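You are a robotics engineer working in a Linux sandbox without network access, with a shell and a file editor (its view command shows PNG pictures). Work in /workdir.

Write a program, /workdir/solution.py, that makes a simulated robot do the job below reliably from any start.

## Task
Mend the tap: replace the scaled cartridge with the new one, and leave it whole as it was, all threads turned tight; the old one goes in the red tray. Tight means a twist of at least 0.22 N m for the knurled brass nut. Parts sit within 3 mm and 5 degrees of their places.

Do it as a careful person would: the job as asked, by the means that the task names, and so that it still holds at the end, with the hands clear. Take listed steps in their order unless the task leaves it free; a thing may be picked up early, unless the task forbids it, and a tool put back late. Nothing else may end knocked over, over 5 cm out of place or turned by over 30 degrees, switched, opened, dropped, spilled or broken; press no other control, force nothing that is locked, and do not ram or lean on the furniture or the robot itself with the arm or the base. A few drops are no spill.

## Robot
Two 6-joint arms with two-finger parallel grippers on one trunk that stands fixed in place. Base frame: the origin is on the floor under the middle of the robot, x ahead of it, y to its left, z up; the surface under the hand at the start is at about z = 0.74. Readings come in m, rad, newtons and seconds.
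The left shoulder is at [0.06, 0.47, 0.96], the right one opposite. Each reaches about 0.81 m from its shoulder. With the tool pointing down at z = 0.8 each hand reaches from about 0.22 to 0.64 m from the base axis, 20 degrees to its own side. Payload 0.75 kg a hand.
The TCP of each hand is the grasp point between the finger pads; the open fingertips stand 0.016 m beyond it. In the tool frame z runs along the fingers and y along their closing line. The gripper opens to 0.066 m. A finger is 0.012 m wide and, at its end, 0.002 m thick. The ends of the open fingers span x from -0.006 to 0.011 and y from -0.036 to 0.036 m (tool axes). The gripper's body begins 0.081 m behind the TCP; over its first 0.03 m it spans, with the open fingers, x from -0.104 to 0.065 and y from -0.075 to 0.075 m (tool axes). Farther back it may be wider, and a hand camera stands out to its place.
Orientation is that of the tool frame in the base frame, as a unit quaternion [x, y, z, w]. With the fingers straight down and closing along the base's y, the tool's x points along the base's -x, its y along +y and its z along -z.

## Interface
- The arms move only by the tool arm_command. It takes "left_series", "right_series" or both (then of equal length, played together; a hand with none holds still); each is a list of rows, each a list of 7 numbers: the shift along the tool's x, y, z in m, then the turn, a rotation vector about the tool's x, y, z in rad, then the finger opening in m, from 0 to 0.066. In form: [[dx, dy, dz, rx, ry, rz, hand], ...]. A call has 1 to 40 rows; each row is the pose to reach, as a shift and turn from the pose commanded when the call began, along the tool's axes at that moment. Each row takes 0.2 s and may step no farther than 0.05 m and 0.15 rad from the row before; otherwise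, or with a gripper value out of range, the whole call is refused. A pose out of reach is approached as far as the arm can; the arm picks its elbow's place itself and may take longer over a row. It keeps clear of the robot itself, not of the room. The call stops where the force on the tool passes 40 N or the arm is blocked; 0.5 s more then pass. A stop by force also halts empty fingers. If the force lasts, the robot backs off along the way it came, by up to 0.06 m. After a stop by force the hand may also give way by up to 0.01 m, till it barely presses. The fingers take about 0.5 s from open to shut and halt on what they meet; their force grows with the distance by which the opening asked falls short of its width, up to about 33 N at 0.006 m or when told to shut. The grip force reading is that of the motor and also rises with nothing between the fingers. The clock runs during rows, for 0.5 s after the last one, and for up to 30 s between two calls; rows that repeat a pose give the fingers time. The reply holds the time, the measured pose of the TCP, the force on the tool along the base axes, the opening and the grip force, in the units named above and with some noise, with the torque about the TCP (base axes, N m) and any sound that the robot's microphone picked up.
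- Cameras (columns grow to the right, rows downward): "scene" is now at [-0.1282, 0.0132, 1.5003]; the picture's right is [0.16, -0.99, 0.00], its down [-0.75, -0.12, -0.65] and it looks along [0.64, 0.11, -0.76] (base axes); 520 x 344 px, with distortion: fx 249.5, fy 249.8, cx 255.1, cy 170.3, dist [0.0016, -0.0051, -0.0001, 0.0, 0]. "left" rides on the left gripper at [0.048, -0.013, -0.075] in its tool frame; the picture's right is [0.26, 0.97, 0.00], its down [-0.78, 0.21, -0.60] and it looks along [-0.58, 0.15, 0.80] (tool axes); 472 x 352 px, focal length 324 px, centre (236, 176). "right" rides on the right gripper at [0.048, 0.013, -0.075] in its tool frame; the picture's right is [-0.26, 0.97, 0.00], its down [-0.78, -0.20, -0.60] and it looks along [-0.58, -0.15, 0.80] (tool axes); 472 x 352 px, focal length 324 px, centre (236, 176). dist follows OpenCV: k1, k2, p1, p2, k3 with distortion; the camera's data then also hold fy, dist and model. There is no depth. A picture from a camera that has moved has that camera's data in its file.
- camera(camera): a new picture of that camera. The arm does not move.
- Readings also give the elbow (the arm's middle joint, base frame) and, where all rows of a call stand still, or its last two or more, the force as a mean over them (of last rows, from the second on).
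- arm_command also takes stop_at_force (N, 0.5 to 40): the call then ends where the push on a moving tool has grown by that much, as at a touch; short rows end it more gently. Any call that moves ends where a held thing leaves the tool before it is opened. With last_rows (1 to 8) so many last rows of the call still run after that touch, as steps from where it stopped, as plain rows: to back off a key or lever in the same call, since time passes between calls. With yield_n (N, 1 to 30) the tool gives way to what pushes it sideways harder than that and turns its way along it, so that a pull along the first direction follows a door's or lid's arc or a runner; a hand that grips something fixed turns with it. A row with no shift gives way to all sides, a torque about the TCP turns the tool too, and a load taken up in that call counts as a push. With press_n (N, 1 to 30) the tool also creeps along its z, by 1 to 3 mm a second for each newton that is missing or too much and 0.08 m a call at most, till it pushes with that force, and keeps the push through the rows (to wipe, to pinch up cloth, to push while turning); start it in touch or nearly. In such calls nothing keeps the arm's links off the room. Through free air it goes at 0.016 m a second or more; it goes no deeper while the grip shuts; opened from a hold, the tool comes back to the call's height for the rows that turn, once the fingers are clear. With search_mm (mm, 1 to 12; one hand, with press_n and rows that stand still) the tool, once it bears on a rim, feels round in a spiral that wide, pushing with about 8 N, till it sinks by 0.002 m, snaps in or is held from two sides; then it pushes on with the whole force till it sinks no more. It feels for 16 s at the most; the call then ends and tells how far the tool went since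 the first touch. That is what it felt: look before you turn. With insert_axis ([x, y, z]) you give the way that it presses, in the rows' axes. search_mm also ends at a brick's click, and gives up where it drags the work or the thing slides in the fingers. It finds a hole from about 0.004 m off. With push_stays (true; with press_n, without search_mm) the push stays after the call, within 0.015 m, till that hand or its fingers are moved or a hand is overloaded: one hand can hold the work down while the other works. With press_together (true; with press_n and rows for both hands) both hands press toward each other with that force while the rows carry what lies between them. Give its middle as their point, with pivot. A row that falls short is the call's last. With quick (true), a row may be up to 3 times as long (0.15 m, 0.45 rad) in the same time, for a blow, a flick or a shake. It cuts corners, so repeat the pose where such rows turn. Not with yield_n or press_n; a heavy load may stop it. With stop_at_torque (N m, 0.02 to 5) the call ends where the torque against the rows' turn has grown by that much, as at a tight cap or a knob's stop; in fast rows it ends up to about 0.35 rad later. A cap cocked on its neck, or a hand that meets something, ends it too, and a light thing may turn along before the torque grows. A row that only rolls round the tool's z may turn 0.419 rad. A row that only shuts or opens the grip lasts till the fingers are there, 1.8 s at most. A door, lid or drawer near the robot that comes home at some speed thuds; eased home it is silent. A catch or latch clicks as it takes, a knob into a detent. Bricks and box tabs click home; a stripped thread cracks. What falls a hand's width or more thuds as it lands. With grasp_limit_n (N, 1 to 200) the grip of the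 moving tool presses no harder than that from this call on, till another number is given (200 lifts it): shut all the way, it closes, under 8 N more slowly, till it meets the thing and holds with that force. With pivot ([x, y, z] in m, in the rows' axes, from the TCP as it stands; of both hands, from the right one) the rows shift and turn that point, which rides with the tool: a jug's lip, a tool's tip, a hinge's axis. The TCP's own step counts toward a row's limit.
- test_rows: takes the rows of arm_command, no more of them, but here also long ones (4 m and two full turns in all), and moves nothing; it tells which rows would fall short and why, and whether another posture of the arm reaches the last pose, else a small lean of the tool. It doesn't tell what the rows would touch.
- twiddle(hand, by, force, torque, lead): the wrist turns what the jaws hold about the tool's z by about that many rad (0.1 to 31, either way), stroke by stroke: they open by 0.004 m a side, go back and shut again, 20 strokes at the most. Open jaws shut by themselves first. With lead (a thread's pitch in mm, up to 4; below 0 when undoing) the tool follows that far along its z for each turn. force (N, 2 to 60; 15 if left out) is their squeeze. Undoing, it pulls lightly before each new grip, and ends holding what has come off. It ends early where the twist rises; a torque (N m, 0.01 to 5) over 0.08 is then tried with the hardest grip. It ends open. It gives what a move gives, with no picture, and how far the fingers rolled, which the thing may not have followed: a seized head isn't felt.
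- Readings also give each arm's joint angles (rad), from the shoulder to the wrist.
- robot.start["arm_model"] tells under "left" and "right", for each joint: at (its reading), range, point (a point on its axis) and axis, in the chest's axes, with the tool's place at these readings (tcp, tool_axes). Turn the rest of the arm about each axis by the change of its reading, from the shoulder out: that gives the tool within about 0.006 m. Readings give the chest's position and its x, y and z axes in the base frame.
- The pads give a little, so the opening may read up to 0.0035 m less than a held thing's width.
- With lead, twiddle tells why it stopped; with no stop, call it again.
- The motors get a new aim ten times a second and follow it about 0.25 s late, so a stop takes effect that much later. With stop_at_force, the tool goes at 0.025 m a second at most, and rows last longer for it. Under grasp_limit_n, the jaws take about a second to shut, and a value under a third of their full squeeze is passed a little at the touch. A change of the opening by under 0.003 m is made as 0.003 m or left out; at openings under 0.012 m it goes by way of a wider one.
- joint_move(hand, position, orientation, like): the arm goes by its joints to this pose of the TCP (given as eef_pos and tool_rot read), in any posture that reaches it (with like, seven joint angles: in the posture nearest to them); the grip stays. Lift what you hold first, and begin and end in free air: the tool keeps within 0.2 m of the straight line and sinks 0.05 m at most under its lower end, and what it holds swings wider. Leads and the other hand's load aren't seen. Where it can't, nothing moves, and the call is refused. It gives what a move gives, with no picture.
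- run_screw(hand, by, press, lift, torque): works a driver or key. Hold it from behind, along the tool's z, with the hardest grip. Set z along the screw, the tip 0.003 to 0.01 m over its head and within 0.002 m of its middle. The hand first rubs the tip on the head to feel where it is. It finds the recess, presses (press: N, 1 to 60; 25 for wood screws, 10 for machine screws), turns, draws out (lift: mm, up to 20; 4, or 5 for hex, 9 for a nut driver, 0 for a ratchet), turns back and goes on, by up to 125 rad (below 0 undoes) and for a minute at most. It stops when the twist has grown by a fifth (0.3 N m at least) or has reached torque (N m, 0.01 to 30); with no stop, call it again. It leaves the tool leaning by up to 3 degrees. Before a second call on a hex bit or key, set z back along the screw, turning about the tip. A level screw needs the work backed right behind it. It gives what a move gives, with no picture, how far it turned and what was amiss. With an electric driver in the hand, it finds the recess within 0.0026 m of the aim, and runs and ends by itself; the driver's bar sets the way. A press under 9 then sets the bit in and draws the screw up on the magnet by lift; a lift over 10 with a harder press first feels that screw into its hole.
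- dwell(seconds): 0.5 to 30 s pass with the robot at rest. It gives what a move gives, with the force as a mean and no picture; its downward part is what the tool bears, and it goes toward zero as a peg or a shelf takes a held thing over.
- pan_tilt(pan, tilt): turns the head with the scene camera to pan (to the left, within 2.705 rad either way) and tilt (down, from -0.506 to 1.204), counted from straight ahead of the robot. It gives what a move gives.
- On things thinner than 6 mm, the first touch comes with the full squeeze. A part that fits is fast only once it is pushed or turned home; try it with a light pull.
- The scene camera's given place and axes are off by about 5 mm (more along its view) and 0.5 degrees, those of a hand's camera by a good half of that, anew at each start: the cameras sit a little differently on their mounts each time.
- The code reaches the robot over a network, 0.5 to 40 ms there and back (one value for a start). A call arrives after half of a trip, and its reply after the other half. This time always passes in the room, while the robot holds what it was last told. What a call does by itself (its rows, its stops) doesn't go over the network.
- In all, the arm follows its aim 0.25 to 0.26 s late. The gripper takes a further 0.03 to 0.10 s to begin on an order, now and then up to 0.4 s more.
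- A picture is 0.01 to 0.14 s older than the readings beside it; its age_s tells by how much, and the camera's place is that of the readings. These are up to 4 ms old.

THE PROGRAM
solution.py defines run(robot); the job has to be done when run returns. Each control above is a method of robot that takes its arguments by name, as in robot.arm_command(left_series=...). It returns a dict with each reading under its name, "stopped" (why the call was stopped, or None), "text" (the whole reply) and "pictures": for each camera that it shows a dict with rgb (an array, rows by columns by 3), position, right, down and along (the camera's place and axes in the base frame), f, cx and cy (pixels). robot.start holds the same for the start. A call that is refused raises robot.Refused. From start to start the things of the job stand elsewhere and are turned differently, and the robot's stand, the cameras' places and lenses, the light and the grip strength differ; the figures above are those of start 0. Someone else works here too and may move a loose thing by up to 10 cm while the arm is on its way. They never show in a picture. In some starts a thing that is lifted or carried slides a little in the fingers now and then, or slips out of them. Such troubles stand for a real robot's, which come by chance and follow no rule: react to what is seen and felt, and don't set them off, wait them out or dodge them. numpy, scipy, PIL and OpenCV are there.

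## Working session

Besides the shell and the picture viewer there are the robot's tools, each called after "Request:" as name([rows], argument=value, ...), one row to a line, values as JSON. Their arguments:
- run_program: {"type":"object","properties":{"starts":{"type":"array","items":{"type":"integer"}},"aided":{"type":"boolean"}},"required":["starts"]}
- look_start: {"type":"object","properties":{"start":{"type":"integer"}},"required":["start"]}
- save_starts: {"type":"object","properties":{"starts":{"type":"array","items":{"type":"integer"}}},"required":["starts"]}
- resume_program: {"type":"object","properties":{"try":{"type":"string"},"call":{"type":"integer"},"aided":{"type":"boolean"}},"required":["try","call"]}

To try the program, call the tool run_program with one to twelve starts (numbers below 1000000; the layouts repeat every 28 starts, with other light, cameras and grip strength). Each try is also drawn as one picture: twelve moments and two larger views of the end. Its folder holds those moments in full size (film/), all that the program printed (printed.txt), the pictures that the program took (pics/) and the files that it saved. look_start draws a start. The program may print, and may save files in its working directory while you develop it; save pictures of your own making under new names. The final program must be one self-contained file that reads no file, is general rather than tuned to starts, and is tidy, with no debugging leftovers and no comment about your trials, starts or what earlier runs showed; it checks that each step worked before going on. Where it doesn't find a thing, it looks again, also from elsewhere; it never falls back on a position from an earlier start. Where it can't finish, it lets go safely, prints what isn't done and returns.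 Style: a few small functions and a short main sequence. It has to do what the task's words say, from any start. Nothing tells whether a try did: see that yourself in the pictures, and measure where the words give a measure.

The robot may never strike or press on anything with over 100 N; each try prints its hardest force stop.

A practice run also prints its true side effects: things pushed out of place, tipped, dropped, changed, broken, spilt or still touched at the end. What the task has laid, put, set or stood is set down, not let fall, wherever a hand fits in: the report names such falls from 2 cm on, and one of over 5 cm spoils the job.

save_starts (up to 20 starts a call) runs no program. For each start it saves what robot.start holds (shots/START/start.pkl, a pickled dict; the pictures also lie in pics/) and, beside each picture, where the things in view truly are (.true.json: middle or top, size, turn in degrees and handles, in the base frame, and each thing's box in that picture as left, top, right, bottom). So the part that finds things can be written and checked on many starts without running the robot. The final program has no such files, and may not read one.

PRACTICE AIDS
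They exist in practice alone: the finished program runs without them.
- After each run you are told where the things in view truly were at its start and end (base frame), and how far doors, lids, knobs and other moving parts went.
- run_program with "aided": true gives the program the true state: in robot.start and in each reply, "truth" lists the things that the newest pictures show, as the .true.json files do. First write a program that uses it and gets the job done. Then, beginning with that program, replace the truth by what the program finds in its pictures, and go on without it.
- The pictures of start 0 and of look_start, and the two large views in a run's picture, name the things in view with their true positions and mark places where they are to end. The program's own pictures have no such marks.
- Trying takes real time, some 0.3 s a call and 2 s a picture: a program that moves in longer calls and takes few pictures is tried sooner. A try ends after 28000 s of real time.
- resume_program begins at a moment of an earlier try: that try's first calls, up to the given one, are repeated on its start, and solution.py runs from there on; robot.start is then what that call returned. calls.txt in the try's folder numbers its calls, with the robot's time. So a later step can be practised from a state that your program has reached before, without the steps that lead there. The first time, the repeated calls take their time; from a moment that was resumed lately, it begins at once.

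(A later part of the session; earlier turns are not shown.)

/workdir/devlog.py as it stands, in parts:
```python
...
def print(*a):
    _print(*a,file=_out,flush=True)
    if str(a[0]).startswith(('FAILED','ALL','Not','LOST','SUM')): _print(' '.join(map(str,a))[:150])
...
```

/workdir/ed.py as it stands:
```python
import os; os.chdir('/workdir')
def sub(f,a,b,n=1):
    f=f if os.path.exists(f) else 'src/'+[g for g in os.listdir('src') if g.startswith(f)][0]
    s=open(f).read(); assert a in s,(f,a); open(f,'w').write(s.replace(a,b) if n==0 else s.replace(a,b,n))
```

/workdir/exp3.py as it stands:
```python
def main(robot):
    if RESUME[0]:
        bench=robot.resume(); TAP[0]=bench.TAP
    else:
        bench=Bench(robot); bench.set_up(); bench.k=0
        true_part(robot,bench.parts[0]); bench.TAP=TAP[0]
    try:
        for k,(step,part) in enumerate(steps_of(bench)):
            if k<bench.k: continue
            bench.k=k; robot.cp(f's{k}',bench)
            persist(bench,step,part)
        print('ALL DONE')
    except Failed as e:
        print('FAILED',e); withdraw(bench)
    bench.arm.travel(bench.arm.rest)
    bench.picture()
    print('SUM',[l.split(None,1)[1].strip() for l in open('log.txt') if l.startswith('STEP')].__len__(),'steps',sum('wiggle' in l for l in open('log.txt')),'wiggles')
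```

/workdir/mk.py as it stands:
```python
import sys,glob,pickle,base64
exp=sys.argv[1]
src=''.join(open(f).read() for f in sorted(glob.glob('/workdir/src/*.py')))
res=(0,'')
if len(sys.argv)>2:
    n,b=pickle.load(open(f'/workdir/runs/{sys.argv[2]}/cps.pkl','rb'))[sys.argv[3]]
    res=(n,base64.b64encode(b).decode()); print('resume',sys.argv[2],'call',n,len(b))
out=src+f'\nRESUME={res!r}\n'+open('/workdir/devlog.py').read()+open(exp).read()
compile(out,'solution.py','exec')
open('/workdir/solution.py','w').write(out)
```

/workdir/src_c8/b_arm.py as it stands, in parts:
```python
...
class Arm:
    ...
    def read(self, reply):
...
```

```bash
cd /workdir && export OMP_NUM_THREADS=1 && for s in 3028 3033 3037; do echo == $s; awk '/STEP snap_on lever/{f=1} f' runs/045_start$s/log.txt | grep -v "slide" | cut -c1-175; done
```

```text
== 3028
STEP snap_on lever
   SEEN see lever 0.73 p[ 24.3 324.9  -1.4] yaw-12.6 tilt[ 0.1 -0.1] moved[ 0.3 -0.  -1. ] TRUTHERR[ 3.1 -1.1 -0.9] -1 truetilt 0 call 482
   SEEN see lever 0.72 p[ 24.6 324.6  -1.5] yaw-12.4 tilt[ 0.2 -0. ] moved[ 0.2 -0.3 -0.1] TRUTHERR[ 3.3 -1.3 -1. ] -0 truetilt 0 call 487
shut t720.7 p[ 24.1 325.6  19.2] tilt[10.9 -2.3] yaw-12.8 F[-2.5  0.6  0.5] M[-0.05  0.28  0.07] w47.0 ff31.2
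   SEEN hand [0.63, 0.63, 0.62] lever 0.63 p[ -0.6   0.5 170.6] yaw-0.3 tilt[-3.9  0.1] moved[ 0.5  0.3 -0.8] TRUTHERR[0.4 0.5 3.1] -0 truetilt 5 call 494
   SEEN hand [0.61, 0.61, 0.61] lever 0.61 p[-46.5 322.9 174.3] yaw-43.1 tilt[-0.3  0.5] moved[-0.2 -0.3 -0.3] TRUTHERR[ 2.3 -0.3  0.8] -1 truetilt 1 call 498
   SEEN see lever 0.81 p[-47.  324.3  -0.8] yaw-42.6 tilt[0.2 0.2] moved[-0.6 -0.1  1.1] TRUTHERR[ 4.1 -0.5 -0.3] 0 truetilt 0 call 510
STEP snap_on lever
   SEEN see lever 0.77 p[-46.6 324.2  -0.8] yaw-43.1 tilt[0.2 0.2] moved[ 0.4 -0.1  0. ] TRUTHERR[ 4.5 -0.6 -0.3] -0 truetilt 0 call 514
   SEEN see lever 0.75 p[-46.3 323.8  -1.7] yaw-43.4 tilt[0.3 0.2] moved[ 0.3 -0.4 -0.9] TRUTHERR[ 4.8 -1.  -1.2] -0 truetilt 0 call 519
shut t764.3 p[-47.4 325.3  19.7] tilt[ 8.  -7.5] yaw-43.1 F[ 1.  -0.1 -0.1] M[-0.08  0.24  0.01] w47.0 ff31.2
   SEEN hand [0.66, 0.66, 0.67] lever 0.66 p[  0.8   0.4 169.4] yaw-0.4 tilt[-3.8  0.7] moved[ 0.9 -0.1 -0. ] TRUTHERR[-0.2 -0.6  2.9] -0 truetilt 4 call 526
   SEEN hand [0.44, 0.7, 0.7] lever 0.70 p[-44.9 321.3 173.8] yaw-42.6 tilt[-6.4  6.3] moved[ 1.8 -1.4 -0.9] TRUTHERR[ 3.2 -1.5  6.3] 0 truetilt 10 call 530
   SEEN see lever 0.77 p[-47.7 323.6  -1.4] yaw-45.2 tilt[0.3 0.2] moved[ 0.  -0.   0.3] TRUTHERR[ 4.2 -0.4 -0.9] -0 truetilt 0 call 542
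STEP snap_on lever
   SEEN see lever 0.77 p[-47.8 323.2  -0.8] yaw-45.3 tilt[0.2 0.2] moved[-0.1 -0.4  0.5] TRUTHERR[ 4.1 -0.8 -0.3] -0 truetilt 0 call 546
   SEEN see lever 0.77 p[-47.5 323.   -1.6] yaw-45.4 tilt[0.3 0.2] moved[ 0.3 -0.2 -0.7] TRUTHERR[ 4.5 -1.  -1.1] -0 truetilt 0 call 551
shut t808.2 p[-49.1 324.1  19. ] tilt[ 7.8 -7.7] yaw-44.8 F[-1.   1.  -0.2] M[-0.01 -0.3   0.09] w47.0 ff31.2
   SEEN hand [0.64, 0.63, 0.61] lever 0.64 p[ -1.6   0.7 171.8] yaw1.3 tilt[-0.7  0.6] moved[-0.1  0.3  0.1] TRUTHERR[-0.6 -0.3  0.3] 1 truetilt 1 call 558
   SEEN see lever 0.65 p[ -0.   -0.5 115.5] yaw-0.8 tilt[ 0.4 -0. ] moved[-0.  -0.5  2.5] TRUTHERR[-0.  -0.9  1. ] 0 truetilt 0 call 574
pressed t853.1 p[  3.   -2.6 152.8] tilt[ 5.6 -4.8] yaw-40.5 F[-6.4  4.  16.9] M[0.42 0.16 0.08] w32.0 ff0.1 err[ 0.6 -0.5  1.3] [-0.4 -0.4  0.1] heard: snap
   SEEN see lever 0.77 p[ -0.   -0.  113.7] yaw-1.6 tilt[ 0.3 -0.1] moved[ 0.   0.5 -1.8] TRUTHERR[0.  0.2 0.2] 0 truetilt 0 call 594
CP s9 595
STEP check_tray old cartridge
check tray 0.5
ALL DONE
SUM 14 steps 0 wiggles
== 3033
STEP snap_on lever
   SEEN see lever 0.73 p[ 12.8 156.8   0.2] yaw-126.1 tilt[ 0.  -0.1] moved[ 0.2  0.3 -0.1] TRUTHERR[-2.2  1.4  0.7] -0 truetilt 0 call 507
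   SEEN see lever 0.68 p[ 12.4 156.7   0.3] yaw-126.8 tilt[-0.  -0.6] moved[-0.4 -0.2  0.1] TRUTHERR[-2.6  1.2  0.8] -1 truetilt 0 call 512
shut t762.8 p[ 14.9 157.2  20.6] tilt[-7.5 -3.8] yaw-154.6 F[-2.   2.   1.1] M[ 0.03  0.06 -0.01] w47.0 ff28.9
   SEEN hand [0.62, 0.63, 0.64] lever 0.62 p[ -0.5   0.4 173.1] yaw0.7 tilt[-0.2 -0.1] moved[-0.1  0.1  0.1] TRUTHERR[-0.5  0.4  0.6] 1 truetilt 1 call 520
   SEEN see lever 0.70 p[ -0.1   0.5 115. ] yaw-4.8 tilt[ 0.1 -0. ] moved[-0.1  0.5  2. ] TRUTHERR[0.  0.4 0.5] 0 truetilt 0 call 535
STEP snap_on lever
   SEEN see lever 0.73 p[ -0.3   0.4 114.8] yaw-4.8 tilt[ 0.1 -0.2] moved[-0.2 -0.  -0.2] TRUTHERR[-0.2  0.4  0.3] 0 truetilt 0 call 539
   SEEN see lever 0.70 p[ -0.6   0.5 114.3] yaw-4.3 tilt[ 0.1 -0.2] moved[-0.4  0.1 -0.6] TRUTHERR[-0.5  0.4 -0.2] 1 truetilt 0 call 544
shut t803.2 p[ -1.    0.7 136.1] tilt[ 9.5 -6.1] yaw-33.4 F[-0.2  1.4  0.3] M[ 0.12  0.17 -0.01] w47.3 ff28.7
   SEEN hand [0.64, 0.65, 0.64] lever 0.64 p[  2.1  -1.4 172.9] yaw-0.4 tilt[-0.2  0.3] moved[ 0.4 -0.3  0.1] TRUTHERR[0.1 0.2 0.4] 1 truetilt 0 call 553
   SEEN see lever 0.69 p[ -0.3   0.2 114.9] yaw-0.3 tilt[ 0. -0.] moved[-0.3  0.2  1.9] TRUTHERR[-0.3  0.8  0.4] 1 truetilt 0 call 571
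pressed t847.9 p[  2.3  -3.4 152.6] tilt[ 4.5 -4.9] yaw-47.6 F[ 0.8 -2.5 21.4] M[ 0.29  0.43 -0.08] w31.9 ff0.1 err[ 0.1 -1.   1.2] [-0.3 -0.3 -0. ] heard: snap
   SEEN see lever 0.82 p[  0.2   0.4 113.6] yaw0.6 tilt[ 0.1 -0.1] moved[ 0.5  0.2 -1.3] TRUTHERR[0.2 0.4 0.1] 1 truetilt 0 call 593
CP s9 594
STEP check_tray old cartridge
check tray 0.4166666666666667
ALL DONE
SUM 13 steps 0 wiggles
== 3037
STEP snap_on lever
   SEEN see lever 0.73 p[   0.9 -155.2   -0.2] yaw34.1 tilt[ 0.2 -0.3] moved[-0.3  0.7 -0.7] TRUTHERR[-0.3  0.8  0.3] 0 truetilt 0 call 461
   SEEN see lever 0.75 p[   1.3 -155.8    0.5] yaw34.6 tilt[0.2 0.1] moved[ 0.4 -0.6  0.7] TRUTHERR[0.1 0.2 1. ] 1 truetilt 0 call 466
shut t685.9 p[   1.8 -155.5   19.2] tilt[-0.   0.1] yaw34.4 F[-3.3 -2.1  0. ] M[ 0.1  -0.02 -0.02] w46.6 ff32.9
   SEEN hand [0.66, 0.69, 0.69] lever 0.66 p[ -0.9  -0.3 172.9] yaw0.4 tilt[0.1 0.5] moved[-0.3 -0.2 -0.1] TRUTHERR[ 0.1 -0.3  0.4] 0 truetilt 0 call 473
   SEEN see lever 0.73 p[ -0.    0.4 116.3] yaw-0.7 tilt[ 0.  -0.1] moved[-0.   0.4  3.3] TRUTHERR[-0.   1.   1.8] 0 truetilt 0 call 490
STEP snap_on lever
   SEEN see lever 0.70 p[ -0.2   0.4 114.7] yaw-0.7 tilt[ 0.  -0.2] moved[-0.2 -0.1 -1.6] TRUTHERR[-0.2  0.9  0.2] 0 truetilt 0 call 494
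   SEEN see lever 0.74 p[ -0.3   0.2 114.4] yaw-0.3 tilt[ 0.1 -0.1] moved[-0.1 -0.1 -0.2] TRUTHERR[-0.3  0.8 -0.1] 1 truetilt 0 call 499
shut t723.8 p[ -0.2   0.2 134.2] tilt[-0.  -0.1] yaw-0.9 F[ -8.6 -10.9  -0.7] M[ 0.09 -0.19 -0.04] w46.6 ff32.2
   SEEN hand [0.7, 0.68, 0.43] lever 0.70 p[ -1.2  -1.6 174.5] yaw-0.0 tilt[-0.3  0.4] moved[-0.  -0.3  0.9] TRUTHERR[-0.2 -0.6  1. ] -0 truetilt 1 call 510
   SEEN see lever 0.70 p[ -0.4   0.  114.6] yaw-1.1 tilt[ 0. -0.] moved[-0.4  0.   1.6] TRUTHERR[-0.4  0.6  0.1] -0 truetilt 0 call 528
pressed t769.3 p[  3.6   4.2 152. ] tilt[0.2 0.4] yaw48.5 F[-9.1 -9.2 21.3] M[-0.01 -0.1   0.01] w31.5 ff0.0 err[0.3 0.4 1. ] [ 0.4 -0.2 -0.1] heard: snap
   SEEN see lever 0.72 p[ -0.2  -0.2 113.8] yaw-0.9 tilt[0. 0.] moved[ 0.2 -0.3 -0.8] TRUTHERR[-0.2  0.4  0.3] 0 truetilt 0 call 549
CP s9 550
STEP check_tray old cartridge
check tray 0.6666666666666666
ALL DONE
SUM 12 steps 0 wiggles
```

```bash
cd /workdir && awk '/STEP tighten/{f=1} /STEP snap_on shroud/{f=0} f' runs/045_start3033/log.txt | grep -v "slide" | cut -c1-175; echo; awk '/STEP put_on new/{f=1} /STEP put_on nut/{f=0} f' runs/045_start3039/log.txt | grep -v "slide" | cut -c1-175
```

```text
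STEP tighten nut
   SEEN see nut 0.91 p[ 0.1 -0.8 78. ] yaw-0.0 tilt[0. 0.] moved[ 0.1 -0.8  0.2] TRUTHERR[ 0.1 -0.8  0.5] -96 truetilt 0 call 361
   SEEN see nut 0.85 p[-0.2 -1.1 77.1] yaw-0.0 tilt[0.2 0. ] moved[-0.2 -0.3 -0.9] TRUTHERR[-0.2 -1.1 -0.4] -96 truetilt 0 call 366
shut t536.5 p[  0.8  -4.8 106.7] tilt[ 2.2 -3. ] yaw101.4 F[  7.  -10.    2.7] M[0.01 0.24 0.07] w45.8 ff29.0
press t537.3 p[  0.9  -5.  106.6] tilt[ 2.2 -3.1] yaw101.4 F[-14.6  15.1   5.5] M[-0.09 -0.01  0.01] w45.8 ff29.3 err[ 1.2 -4.1  5.5] [-1.  -0.2 -0.1]
stroke t543.7 p[ -4.9  -0.4 104.4] tilt[ 0.5 -1.7] yaw11.3 F[-2.6  2.9  4.2] M[-0.04 -0.14 -0.05] w45.8 ff29.0 err[-4.6  0.5  3.3] [  2.2  -1.9 -90. ] stopped in row 18 (left 
tight t544.6 p[ -5.   -0.5 104.5] tilt[ 0.5 -1.7] yaw11.2 F[-8.7 10.1 -0.6] M[ 0.03 -0.18  0.05] w45.8 ff29.2
tight t545.6 p[ -5.   -0.3 104.4] tilt[ 0.5 -1.7] yaw10.5 F[-7.4  7.6 -0.6] M[-0.   -0.17  0.1 ] w45.8 ff29.2
tight t546.5 p[ -5.   -0.3 104.4] tilt[ 0.4 -1.7] yaw9.8 F[-7.2  7.6 -1.1] M[-0.   -0.24  0.07] w45.8 ff29.0
tight t547.5 p[ -5.   -0.2 104.4] tilt[ 0.4 -1.7] yaw9.1 F[-5.7  7.3  0.1] M[-0.04 -0.25  0.04] w45.8 ff28.8
tight t548.4 p[ -5.   -0.2 104.4] tilt[ 0.5 -1.6] yaw8.6 F[-10.5  11.7   0.6] M[-0.38 -0.09  0.07] w45.8 ff28.7
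tight t549.3 p[ -5.   -0.2 104.5] tilt[ 0.5 -1.6] yaw7.9 F[-6.4  6.2 -0.4] M[-0.07 -0.25  0.05] w45.8 ff28.7
tight t550.3 p[ -5.   -0.1 104.3] tilt[ 0.5 -1.6] yaw7.4 F[-6.6  6.8  0.8] M[-0.03 -0.23  0.05] w45.8 ff29.1
tight t551.2 p[ -5.   -0.  104.4] tilt[ 0.4 -1.6] yaw6.7 F[-6.8  7.9 -0.6] M[-0.04 -0.24  0.05] w45.8 ff29.1
tight t552.2 p[ -4.9   0.1 104.4] tilt[ 0.5 -1.7] yaw5.6 F[-6.1  6.6  3. ] M[ 0.14 -0.13  0.06] w45.8 ff28.9
tight t553.1 p[ -5.    0.1 104.3] tilt[ 0.5 -1.7] yaw4.9 F[-6.4  6.2  2. ] M[ 0.08 -0.13  0.09] w45.8 ff29.2
tight t554.0 p[ -5.   -0.  104.5] tilt[ 0.5 -1.7] yaw4.2 F[-6.6  6.8  1.9] M[ 0.05 -0.18  0.07] w45.8 ff29.6
tight t555.0 p[ -5.1  -0.  104.6] tilt[ 0.5 -1.7] yaw3.6 F[-6.5  7.2 -0.3] M[ 0.05 -0.16  0.07] w45.8 ff29.0
tight t555.9 p[ -5.1   0.1 104.6] tilt[ 0.5 -1.7] yaw2.9 F[-6.7  7.6 -0.4] M[-0.   -0.19  0.07] w45.8 ff28.8
tight t556.9 p[ -5.1   0.1 104.6] tilt[ 0.4 -1.7] yaw2.2 F[-6.5  7.4  0.4] M[-0.01 -0.18  0.05] w45.8 ff29.0
tight t557.8 p[ -5.    0.2 104.5] tilt[ 0.6 -1.7] yaw1.8 F[ 13.1 -13.6   7.4] M[0.51 0.35 0.1 ] w45.8 ff28.7
tight t558.7 p[ -5.    0.2 104.6] tilt[ 0.4 -1.5] yaw1.0 F[ 10.6 -12.7   7.8] M[0.47 0.34 0.11] w45.8 ff29.2
tight t559.7 p[ -5.    0.2 104.5] tilt[ 0.5 -1.5] yaw0.4 F[-5.1  5.3  2.7] M[ 0.02 -0.15  0.05] w45.8 ff29.0
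tight t560.6 p[ -5.1   0.3 104.7] tilt[ 0.3 -1.5] yaw-0.2 F[ 1.2 -1.2  0.3] M[0.15 0.26 0.08] w45.8 ff29.2
tight t561.5 p[ -5.    0.3 104.6] tilt[ 0.4 -1.5] yaw-1.0 F[ 7.1 -6.5  2.9] M[0.12 0.29 0.11] w45.8 ff28.9
tight t562.5 p[ -5.    0.3 104.6] tilt[ 0.4 -1.5] yaw-1.6 F[ 7.  -6.2  4. ] M[0.06 0.28 0.09] w45.8 ff28.4
shut t570.3 p[-0.2 -1.5 99.4] tilt[ 2.  -2.2] yaw101.3 F[-14.9  16.4  -5.4] M[-0.23 -0.25  0.  ] w46.0 ff29.0
press t571.0 p[ 0.  -1.7 99.1] tilt[ 2.1 -2.4] yaw101.4 F[  9.5 -11.3  13.9] M[0.21 0.52 0.04] w46.0 ff29.0 err[ 0.3 -0.8 -1.9] [-0.2 -0.2 -0.1]
stroke t583.1 p[ 0.2  0.  94.9] tilt[ 1.6 -2. ] yaw164.1 F[-11.2  13.1   2. ] M[-0.08  0.18  0.04] w45.8 ff28.4 err[ 0.6  0.9 -6.2] [-1.9  2.5 62.6]
shut t593.6 p[-0.8 -0.5 96.2] tilt[ 1.9 -2. ] yaw101.4 F[-15.7  18.1  -5. ] M[-0.22 -0.21 -0.04] w45.8 ff29.1
press t594.4 p[-0.6 -0.6 95.9] tilt[ 2.  -2.2] yaw101.4 F[10.8 -9.9 13.5] M[0.13 0.62 0.02] w45.8 ff28.5 err[-0.3  0.3 -5.1] [-0.1 -0.1 -0. ]
stroke t614.4 p[ 0.1 -0.2 92. ] tilt[ 2. -2.] yaw164.1 F[ 3.2 -2.9  6.8] M[-0.13  0.05  0.05] w45.8 ff28.7 err[ 0.4  0.7 -9.1] [-2.1  2.2 62.7]
shut t623.9 p[-0.3 -1.3 98.5] tilt[ 1.8 -2.2] yaw101.5 F[ 8.  -9.9  0.9] M[ 0.29  0.07 -0.01] w46.2 ff29.2
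press t624.7 p[-0.2 -1.4 98.4] tilt[ 1.8 -2.2] yaw101.5 F[ 6.9 -8.6 14.8] M[ 0.19  0.57 -0.03] w46.2 ff29.2 err[ 0.1 -0.5 -2.7] [-0.1  0.1  0.1]
stroke t646.3 p[ 0.4 -0.1 92.9] tilt[ 1.8 -2.1] yaw164.3 F[ 8.8 -9.5  6.7] M[0.12 0.23 0.12] w45.8 ff27.7 err[ 0.8  0.8 -8.2] [-2.   2.4 62.8]
shut t657.6 p[-0.4 -0.5 94. ] tilt[ 2.  -2.3] yaw101.6 F[ 4.  -6.   0.3] M[ 0.11 -0.02  0.02] w46.2 ff29.2
press t658.3 p[-0.4 -0.7 94. ] tilt[ 2.1 -2.4] yaw101.5 F[  9.7 -10.2  13.7] M[ 0.17  0.54 -0.01] w46.4 ff28.9 err[-0.1  0.2 -7. ] [-0.3 -0.2  0. ]
stroke t665.2 p[-1.2  0.4 91. ] tilt[ 1.7 -2.1] yaw1.2 F[ 13.1 -12.3   5.7] M[ 0.28  0.21 -0.21] w45.8 ff27.9 err[ -0.9   1.2 -10.1] [   3.2   -3.5 -100. ] stopped in row 30 (
tight t666.2 p[-1.2  0.3 91. ] tilt[ 1.7 -2. ] yaw1.3 F[-2.3  2.4  1.4] M[ 0.11 -0.17 -0.1 ] w45.8 ff27.2
tight t667.1 p[-1.2  0.3 91. ] tilt[ 1.7 -2. ] yaw1.3 F[-0.9  1.3  2.8] M[ 0.22 -0.08  0.  ] w45.8 ff27.6
tight t668.0 p[-1.3  0.3 91.1] tilt[ 1.7 -2.1] yaw1.2 F[-9.4 10.   0.4] M[-0.15 -0.04  0.21] w45.8 ff27.4
tight t669.0 p[-1.3  0.4 91.1] tilt[ 1.7 -2. ] yaw1.0 F[-7.9  6.8  0.5] M[-0.03 -0.11  0.32] w45.8 ff28.0
tight t669.9 p[-1.3  0.3 91.2] tilt[ 1.6 -2. ] yaw0.5 F[-15.   16.3   0.9] M[-0.07 -0.12  0.36] w45.8 ff28.0
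tight t670.9 p[-1.2  0.3 91.2] tilt[ 1.6 -2. ] yaw0.0 F[-15.3  16.7  -0.3] M[-0.1  -0.11  0.37] w45.8 ff27.0
tight t671.8 p[-1.3  0.4 91.2] tilt[ 1.5 -1.9] yaw-0.8 F[-15.5  16.    0. ] M[-0.01 -0.14  0.43] w45.8 ff27.0
   SEEN see nut 0.86 p[-1.8  0.3 74. ] yaw-0.0 tilt[ 0. -0.] moved[-1.8  0.3  0.5] TRUTHERR[-1.8  0.3  1.5] -87 truetilt 0 call 444
CP s7 445

STEP put_on new cartridge
calib right 4 82.25 0.1410440346097202 [ 0.    0.39 -1.72  3.53 -1.91 -1.77] [-0.0023  0.0011 -0.0006] [0.417  0.0417 0.7437]
   SEEN scan 0 new cartridge 0.87 p[ -92.  -167.9    2.3] yaw128.8 tilt[-0.1 -0. ] moved[11.1 -3.2  2.3] TRUTHERR[-0.7  0.9  2.3] -85 truetilt 0 call 240
   SEEN scan True new cartridge 0.83 p[ -89.3 -168.7    1.6] yaw-147.4 tilt[-0.   0.1] moved[13.8 -3.9  1.6] TRUTHERR[1.9 0.1 1.6] -1 truetilt 0 call 242
   SEEN see new cartridge 0.88 p[ -91.4 -167.2   -0.7] yaw-142.7 tilt[-0.1  0. ] moved[-2.1  1.5 -2.3] TRUTHERR[-0.2  1.6 -0.7] 3 truetilt 0 call 246
   SEEN see new cartridge 0.84 p[ -91.4 -167.4   -1. ] yaw-145.5 tilt[-0.4  0. ] moved[ 0.1 -0.2 -0.2] TRUTHERR[-0.1  1.4 -1. ] 1 truetilt 0 call 251
shut t395.5 p[ -93.6 -165.1   67.9] tilt[ 14.9 -20. ] yaw-52.7 F[-1.   2.5  0. ] M[0.23 0.13 0.04] w8.0 ff33.4
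LOST t401.0 p[ -93.  -165.3  163.2] tilt[ 15.  -19.7] yaw-52.3 F[-6.1 15.1 -2.7] M[-0.18 -0.13 -0.01] w0.0 ff25.6 heard: thud stopped in row 11 (left hand): the held thing lef
CP lost256 256
STEP put_on new cartridge
   SEEN scan 1 new cartridge 0.65 p[ -94.3 -137.5   18.8] yaw-175.7 tilt[-4.3 57.1] moved[ 10.3 -19.8  18.8] TRUTHERR[ -0.4 -30.   35.8] -90 truetilt 90 call 265
   SEEN scan 1 new cartridge 0.76 p[ -94.9 -140.5   19.1] yaw-175.9 tilt[-4.1 57.1] moved[  9.8 -22.8  19.1] TRUTHERR[ -1.  -33.   36.1] -90 truetilt 90 call 267
   SEEN scan True new cartridge 0.66 p[ -91.2 -138.4   19.5] yaw-175.6 tilt[-4.4 57.1] moved[ 13.5 -20.7  19.5] TRUTHERR[  2.7 -30.9  36.5] -90 truetilt 90 call 270
   SEEN scan 1 new cartridge 0.69 p[ -96.  -139.2   19.5] yaw-175.9 tilt[-4.1 57.1] moved[  8.6 -21.6  19.5] TRUTHERR[ -2.1 -31.7  36.5] -90 truetilt 90 call 272
   SEEN scan 1 new cartridge 0.71 p[ -92.5 -138.    18.4] yaw-175.7 tilt[-4.3 57.1] moved[ 12.1 -20.4  18.4] TRUTHERR[  1.4 -30.5  35.4] -90 truetilt 90 call 274
agreed 0.7637486622308242 [[-0.9635  0.2582 -0.0702 -0.0949]
 [-0.0684  0.0159  0.9975 -0.1405]
 [ 0.2587  0.966   0.0023  0.0192]
 [ 0.      0.      0.      1.    ]]
   SEEN see new cartridge 0.82 p[ -92.6 -140.8   16.7] yaw-176.0 tilt[-3.7 57.2] moved[ 2.3 -0.3 -2.5] TRUTHERR[  1.3 -33.3  33.7] -90 truetilt 90 call 278
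   SEEN see new cartridge 0.83 p[ -92.1 -140.8   15.1] yaw-175.7 tilt[-3.9 57.1] moved[ 0.6  0.  -1.7] TRUTHERR[  1.8 -33.3  32.1] -90 truetilt 90 call 283
shut t486.5 p[ -94.2 -117.1   23.8] tilt[-0.1  0.9] yaw93.7 F[-3.2 -5.7  0.3] M[-0.05 -0.01  0.06] w33.3 ff33.3
   SEEN hand [0.7, 0.71, 0.71] new cartridge 0.70 p[ -81.9 -194.7  184.6] yaw101.8 tilt[56.1 11.6] moved[ 0.5 -0.5 -1.1] TRUTHERR[-33.5  -4.3  34.6] -92 truetilt 92 call 292
   SEEN see new cartridge 0.83 p[ -85.  -188.8   17.2] yaw101.7 tilt[56.2 11.2] moved[-2.6  7.9  0.8] TRUTHERR[-32.5  -4.5  34.2] -90 truetilt 90 call 304
LOST t514.8 p[ -59.1 -187.   192.6] tilt[-1.3 -0.2] yaw12.1 F[-0.5 -0.2 -6.5] M[ 0.19 -0.19  0.03] w52.2 ff0.0
CP lost305 305
STEP put_on new cartridge
   SEEN scan True new cartridge 0.76 p[ -84.3 -188.6   18.5] yaw101.3 tilt[56.2 10.8] moved[-27.3  -8.6  18.5] TRUTHERR[-31.8  -4.3  35.5] -91 truetilt 90 call 312
   SEEN scan True new cartridge 0.76 p[ -81.3 -189.7   20.6] yaw100.9 tilt[56.3 10.8] moved[-24.3  -9.7  20.6] TRUTHERR[-28.8  -5.4  37.6] -91 truetilt 90 call 314
   SEEN scan 1 new cartridge 0.68 p[ -85.7 -185.1   21.7] yaw101.2 tilt[56.2 11.1] moved[-28.7  -5.1  21.7] TRUTHERR[-33.2  -0.8  38.7] -91 truetilt 90 call 317
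   SEEN scan True new cartridge 0.74 p[ -82.4 -192.3   23.7] yaw101.2 tilt[56.2 11.1] moved[-25.4 -12.3  23.7] TRUTHERR[-29.9  -8.   40.7] -91 truetilt 90 call 319
   SEEN scan 1 new cartridge 0.80 p[ -85.5 -187.9   17.4] yaw102.1 tilt[56.  11.9] moved[-28.6  -7.9  17.4] TRUTHERR[-33.1  -3.6  34.4] -90 truetilt 90 call 321
agreed 0.8203836166682789 [[-0.2099 -0.0103  0.9777 -0.0855]
 [ 0.9727 -0.1034  0.2077 -0.1879]
 [ 0.099   0.9946  0.0317  0.0174]
 [ 0.      0.      0.      1.    ]]
   SEEN see new cartridge 0.72 p[ -83.2 -190.2   16.9] yaw101.7 tilt[56.1 11.3] moved[ 2.3 -2.2 -0.5] TRUTHERR[-30.7  -5.9  33.9] -90 truetilt 90 call 324
   SEEN see new cartridge 0.69 p[ -83.1 -190.    15.9] yaw101.6 tilt[56.1 11.2] moved[ 0.   0.1 -0.9] TRUTHERR[-30.7  -5.7  32.9] -90 truetilt 90 call 329
shut t598.3 p[ -53.9 -181.2   22.6] tilt[-32.7  -6.7] yaw11.5 F[-6.9 -6.2  3.5] M[ 0.06 -0.05 -0.02] w36.5 ff33.2
   SEEN hand [0.53, 0.66, 0.58] new cartridge 0.66 p[ -61.1 -140.9  166. ] yaw170.7 tilt[2.7 4.2] moved[-2.  -0.2 -0.3] TRUTHERR[-0.6 -1.8  1. ] -12 truetilt 4 call 343
   SEEN see new cartridge 0.72 p[ -58.  -144.4   -0.1] yaw-174.6 tilt[-0.5 -1.5] moved[ 0.7 -1.2  0.6] TRUTHERR[ 4.4 -3.1 -0.1] -7 truetilt 0 call 355
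LOST t632.8 p[ -54.2 -182.7  193.9] tilt[-1.2 47.5] yaw94.1 F[-0.2  0.6 -7.4] M[-0.08 -0.18 -0.29] w55.4 ff0.1
CP lost356 356
STEP put_on new cartridge
   SEEN scan 0 new cartridge 0.69 p[ -63.1 -140.3    1.2] yaw138.0 tilt[-0.1  0.1] moved[11.  -2.9  1.2] TRUTHERR[-0.7  1.   1.2] -54 truetilt 0 call 363
   SEEN scan True new cartridge 0.84 p[ -60.6 -141.3    1.9] yaw-169.5 tilt[-0.1  0. ] moved[13.6 -4.   1.9] TRUTHERR[ 1.9 -0.   1.9] -1 truetilt 0 call 365
   SEEN see new cartridge 0.89 p[ -62.5 -139.4   -0.8] yaw-165.5 tilt[-0.1  0. ] moved[-1.9  1.9 -2.6] TRUTHERR[-0.   1.9 -0.8] 3 truetilt 0 call 369
   SEEN see new cartridge 0.86 p[ -62.8 -139.7   -1.6] yaw-168.1 tilt[-0.2  0.1] moved[-0.3 -0.3 -0.8] TRUTHERR[-0.3  1.6 -1.6] -0 truetilt 0 call 374
shut t677.9 p[ -64.1 -135.7   67.1] tilt[  5.4 -21.2] yaw-75.6 F[-5.4  8.7  0.6] M[-0.21 -0.11  0.01] w8.0 ff32.6
   SEEN hand [0.69, 0.7, 0.69] new cartridge 0.69 p[ 96.9 107.3 128.5] yaw-129.0 tilt[ 0.5 -0.1] moved[-0.7  0.1  0.2] TRUTHERR[-1.2  0.5 -1.5] -2 truetilt 0 call 382
   SEEN see new cartridge 0.86 p[ 96.2 107.3  -0.3] yaw-120.6 tilt[0.5 0.1] moved[-0.8 -0.3  0.7] TRUTHERR[-1.9  0.5 -0.3] 6 truetilt 0 call 394
STEP put_on new cartridge
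   SEEN see new cartridge 0.84 p[ 97.8 107.   -0.1] yaw-122.1 tilt[0.3 0.1] moved[ 1.6 -0.2  0.2] TRUTHERR[-0.3  0.2 -0.1] 5 truetilt 0 call 398
   SEEN see new cartridge 0.84 p[ 98.  106.6  -0.5] yaw-126.0 tilt[-0.1  0.1] moved[ 0.2 -0.4 -0.4] TRUTHERR[-0.1 -0.2 -0.5] 1 truetilt 0 call 403
shut t717.2 p[ 99.9 105.4  70.3] tilt[ 0.2 -0.1] yaw-122.1 F[ 6.5 -4.5  0. ] M[0.09 0.25 0.01] w8.0 ff33.5
   SEEN hand [0.66, 0.65, 0.65] new cartridge 0.66 p[ -0.7  -0.4 123.8] yaw1.0 tilt[ 0.2 -0.3] moved[ 0.5 -0.2  0.8] TRUTHERR[-0.2  0.5 -1.2] -3 truetilt 0 call 410
wiggle t741.5 p[  1.5  -0.3 135.8] tilt[ 0.1 -0.2] yaw3.0 F[ 15.3 -16.6   1.8] M[ 0.24  0.11 -0.06] w8.0 ff33.0 err[ 2.  -0.3  5.8] [-0.3 -0.2  0.1]
wiggle t748.5 p[  1.9  -0.8 134.6] tilt[ 0.1 -0.2] yaw2.9 F[ 15.5 -16.    1.6] M[ 0.19  0.17 -0.07] w8.0 ff32.9 err[ 2.3 -0.8  4.6] [-0.4 -0.2 -0. ]
   SEEN see new cartridge 0.86 p[-1.   0.1 60.4] yaw3.3 tilt[ 1.3 -0.1] moved[-1.   0.1  0.4] TRUTHERR[-1.5 -0.  -0.6] 0 truetilt 1 call 437
CP s5 438
```

```bash
cd /workdir && export OMP_NUM_THREADS=1 && cat > t63.py <<'E'
import glob,re
for name in ('lever','shroud'):
    out=[]
    for f in sorted(glob.glob('runs/04[245]_start*/log.txt')):
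        L=open(f).read().split('STEP snap_on '+name)
        for blk in L[1:]:
            blk=blk.split('\nSTEP')[0]
            after=blk.split('SEEN hand')[-1]
            m=re.findall(r'SEEN see \w+ ([\d.]+) p\[([^\]]*)\] yaw(\S+) .*TRUTHERR\[([^\]]*)\]',after)
            z=[(float(x[1].split()[2]),float(x[1].split()[2])-float(x[3].split()[2])) for x in m if abs(float(x[1].split()[0]))<10 and abs(float(x[1].split()[1]))<10]
            out.append('/'.join(f'{a:.1f}({b:.1f})' for a,b in z))
    print(name,' '.join(out))
E
python3 t63.py; grep -h "check tray" runs/04[1245]_start*/log.txt | awk '{printf "%.2f ",$3}'
```

```text
lever 114.8(114.5)/113.3(113.5) 114.8(114.5)/113.5(113.5) 114.7(114.5)/113.0(113.5) 114.6(114.5)/112.9(113.5)   115.5(114.5)/113.7(113.5) 115.2(114.5)/113.8(113.5)  115.0(114.5)/113.5(113.5)  115.1(114.5)/114.0(113.5) 115.2(114.5)/113.9(113.5) 115.0(114.5) 114.9(114.5)/113.6(113.5) 114.9(114.5)/113.7(113.5) 115.3(114.5)/114.0(113.5) 116.3(114.5) 114.6(114.5)/113.8(113.5) 114.9(114.5)/113.4(113.5) 115.1(114.5)/113.9(113.5)
shroud 71.3(71.5)/70.6(70.5) 70.4(70.5) 71.3(71.5)/70.8(70.5) 71.4(71.5)/70.1(70.5) 71.3(71.5)/70.4(70.5) 71.7(71.5)/70.7(70.5) 71.0(71.5)/70.3(70.5) 72.1(71.5)/70.8(70.5) 71.4(71.5)/70.4(70.5) 71.1(71.5)/70.4(70.5) 71.5(71.5)/70.5(70.5) 71.7(71.5)/70.4(70.5) 71.4(71.5)/70.1(70.5) 71.5(71.5)/70.4(70.5) 71.7(71.5)/70.7(70.5)
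0.58 0.67 0.67 0.67 0.42 0.42 0.83 0.58 0.50 0.83 0.33 0.67 0.67 0.58 0.58 0.42 0.50 1.00 0.67 0.58 0.58 0.50 0.50 0.67 0.50 0.50 0.83 0.67 0.50 0.58 0.83 0.67 0.58 0.42 1.00 0.42 0.67 0.75 0.67 
```

```bash
cd /workdir && export OMP_NUM_THREADS=1 && cat > p15.py <<'E'
from ed import sub
sub('d_',"travel of its thread. The push","travel of its thread or catch. The push")
sub('d_',"rods=handle, spots=dots),","rods=handle, spots=dots, travel=1.5),")
sub('d_',"ring=(is_pale, 19, 40)),","ring=(is_pale, 19, 40), travel=1.5),")
sub('g_','''"""Put a part in its place on the tap; the nut is only laid on its thread."""''','''"""Put a part on the tap, as far as its seat, its thread or its catch."""''')
E
python3 p15.py && python3 mk.py exp3.py && python3 -c "import ast;ast.parse(open('solution.py').read())"
```

```text
(no output)
```

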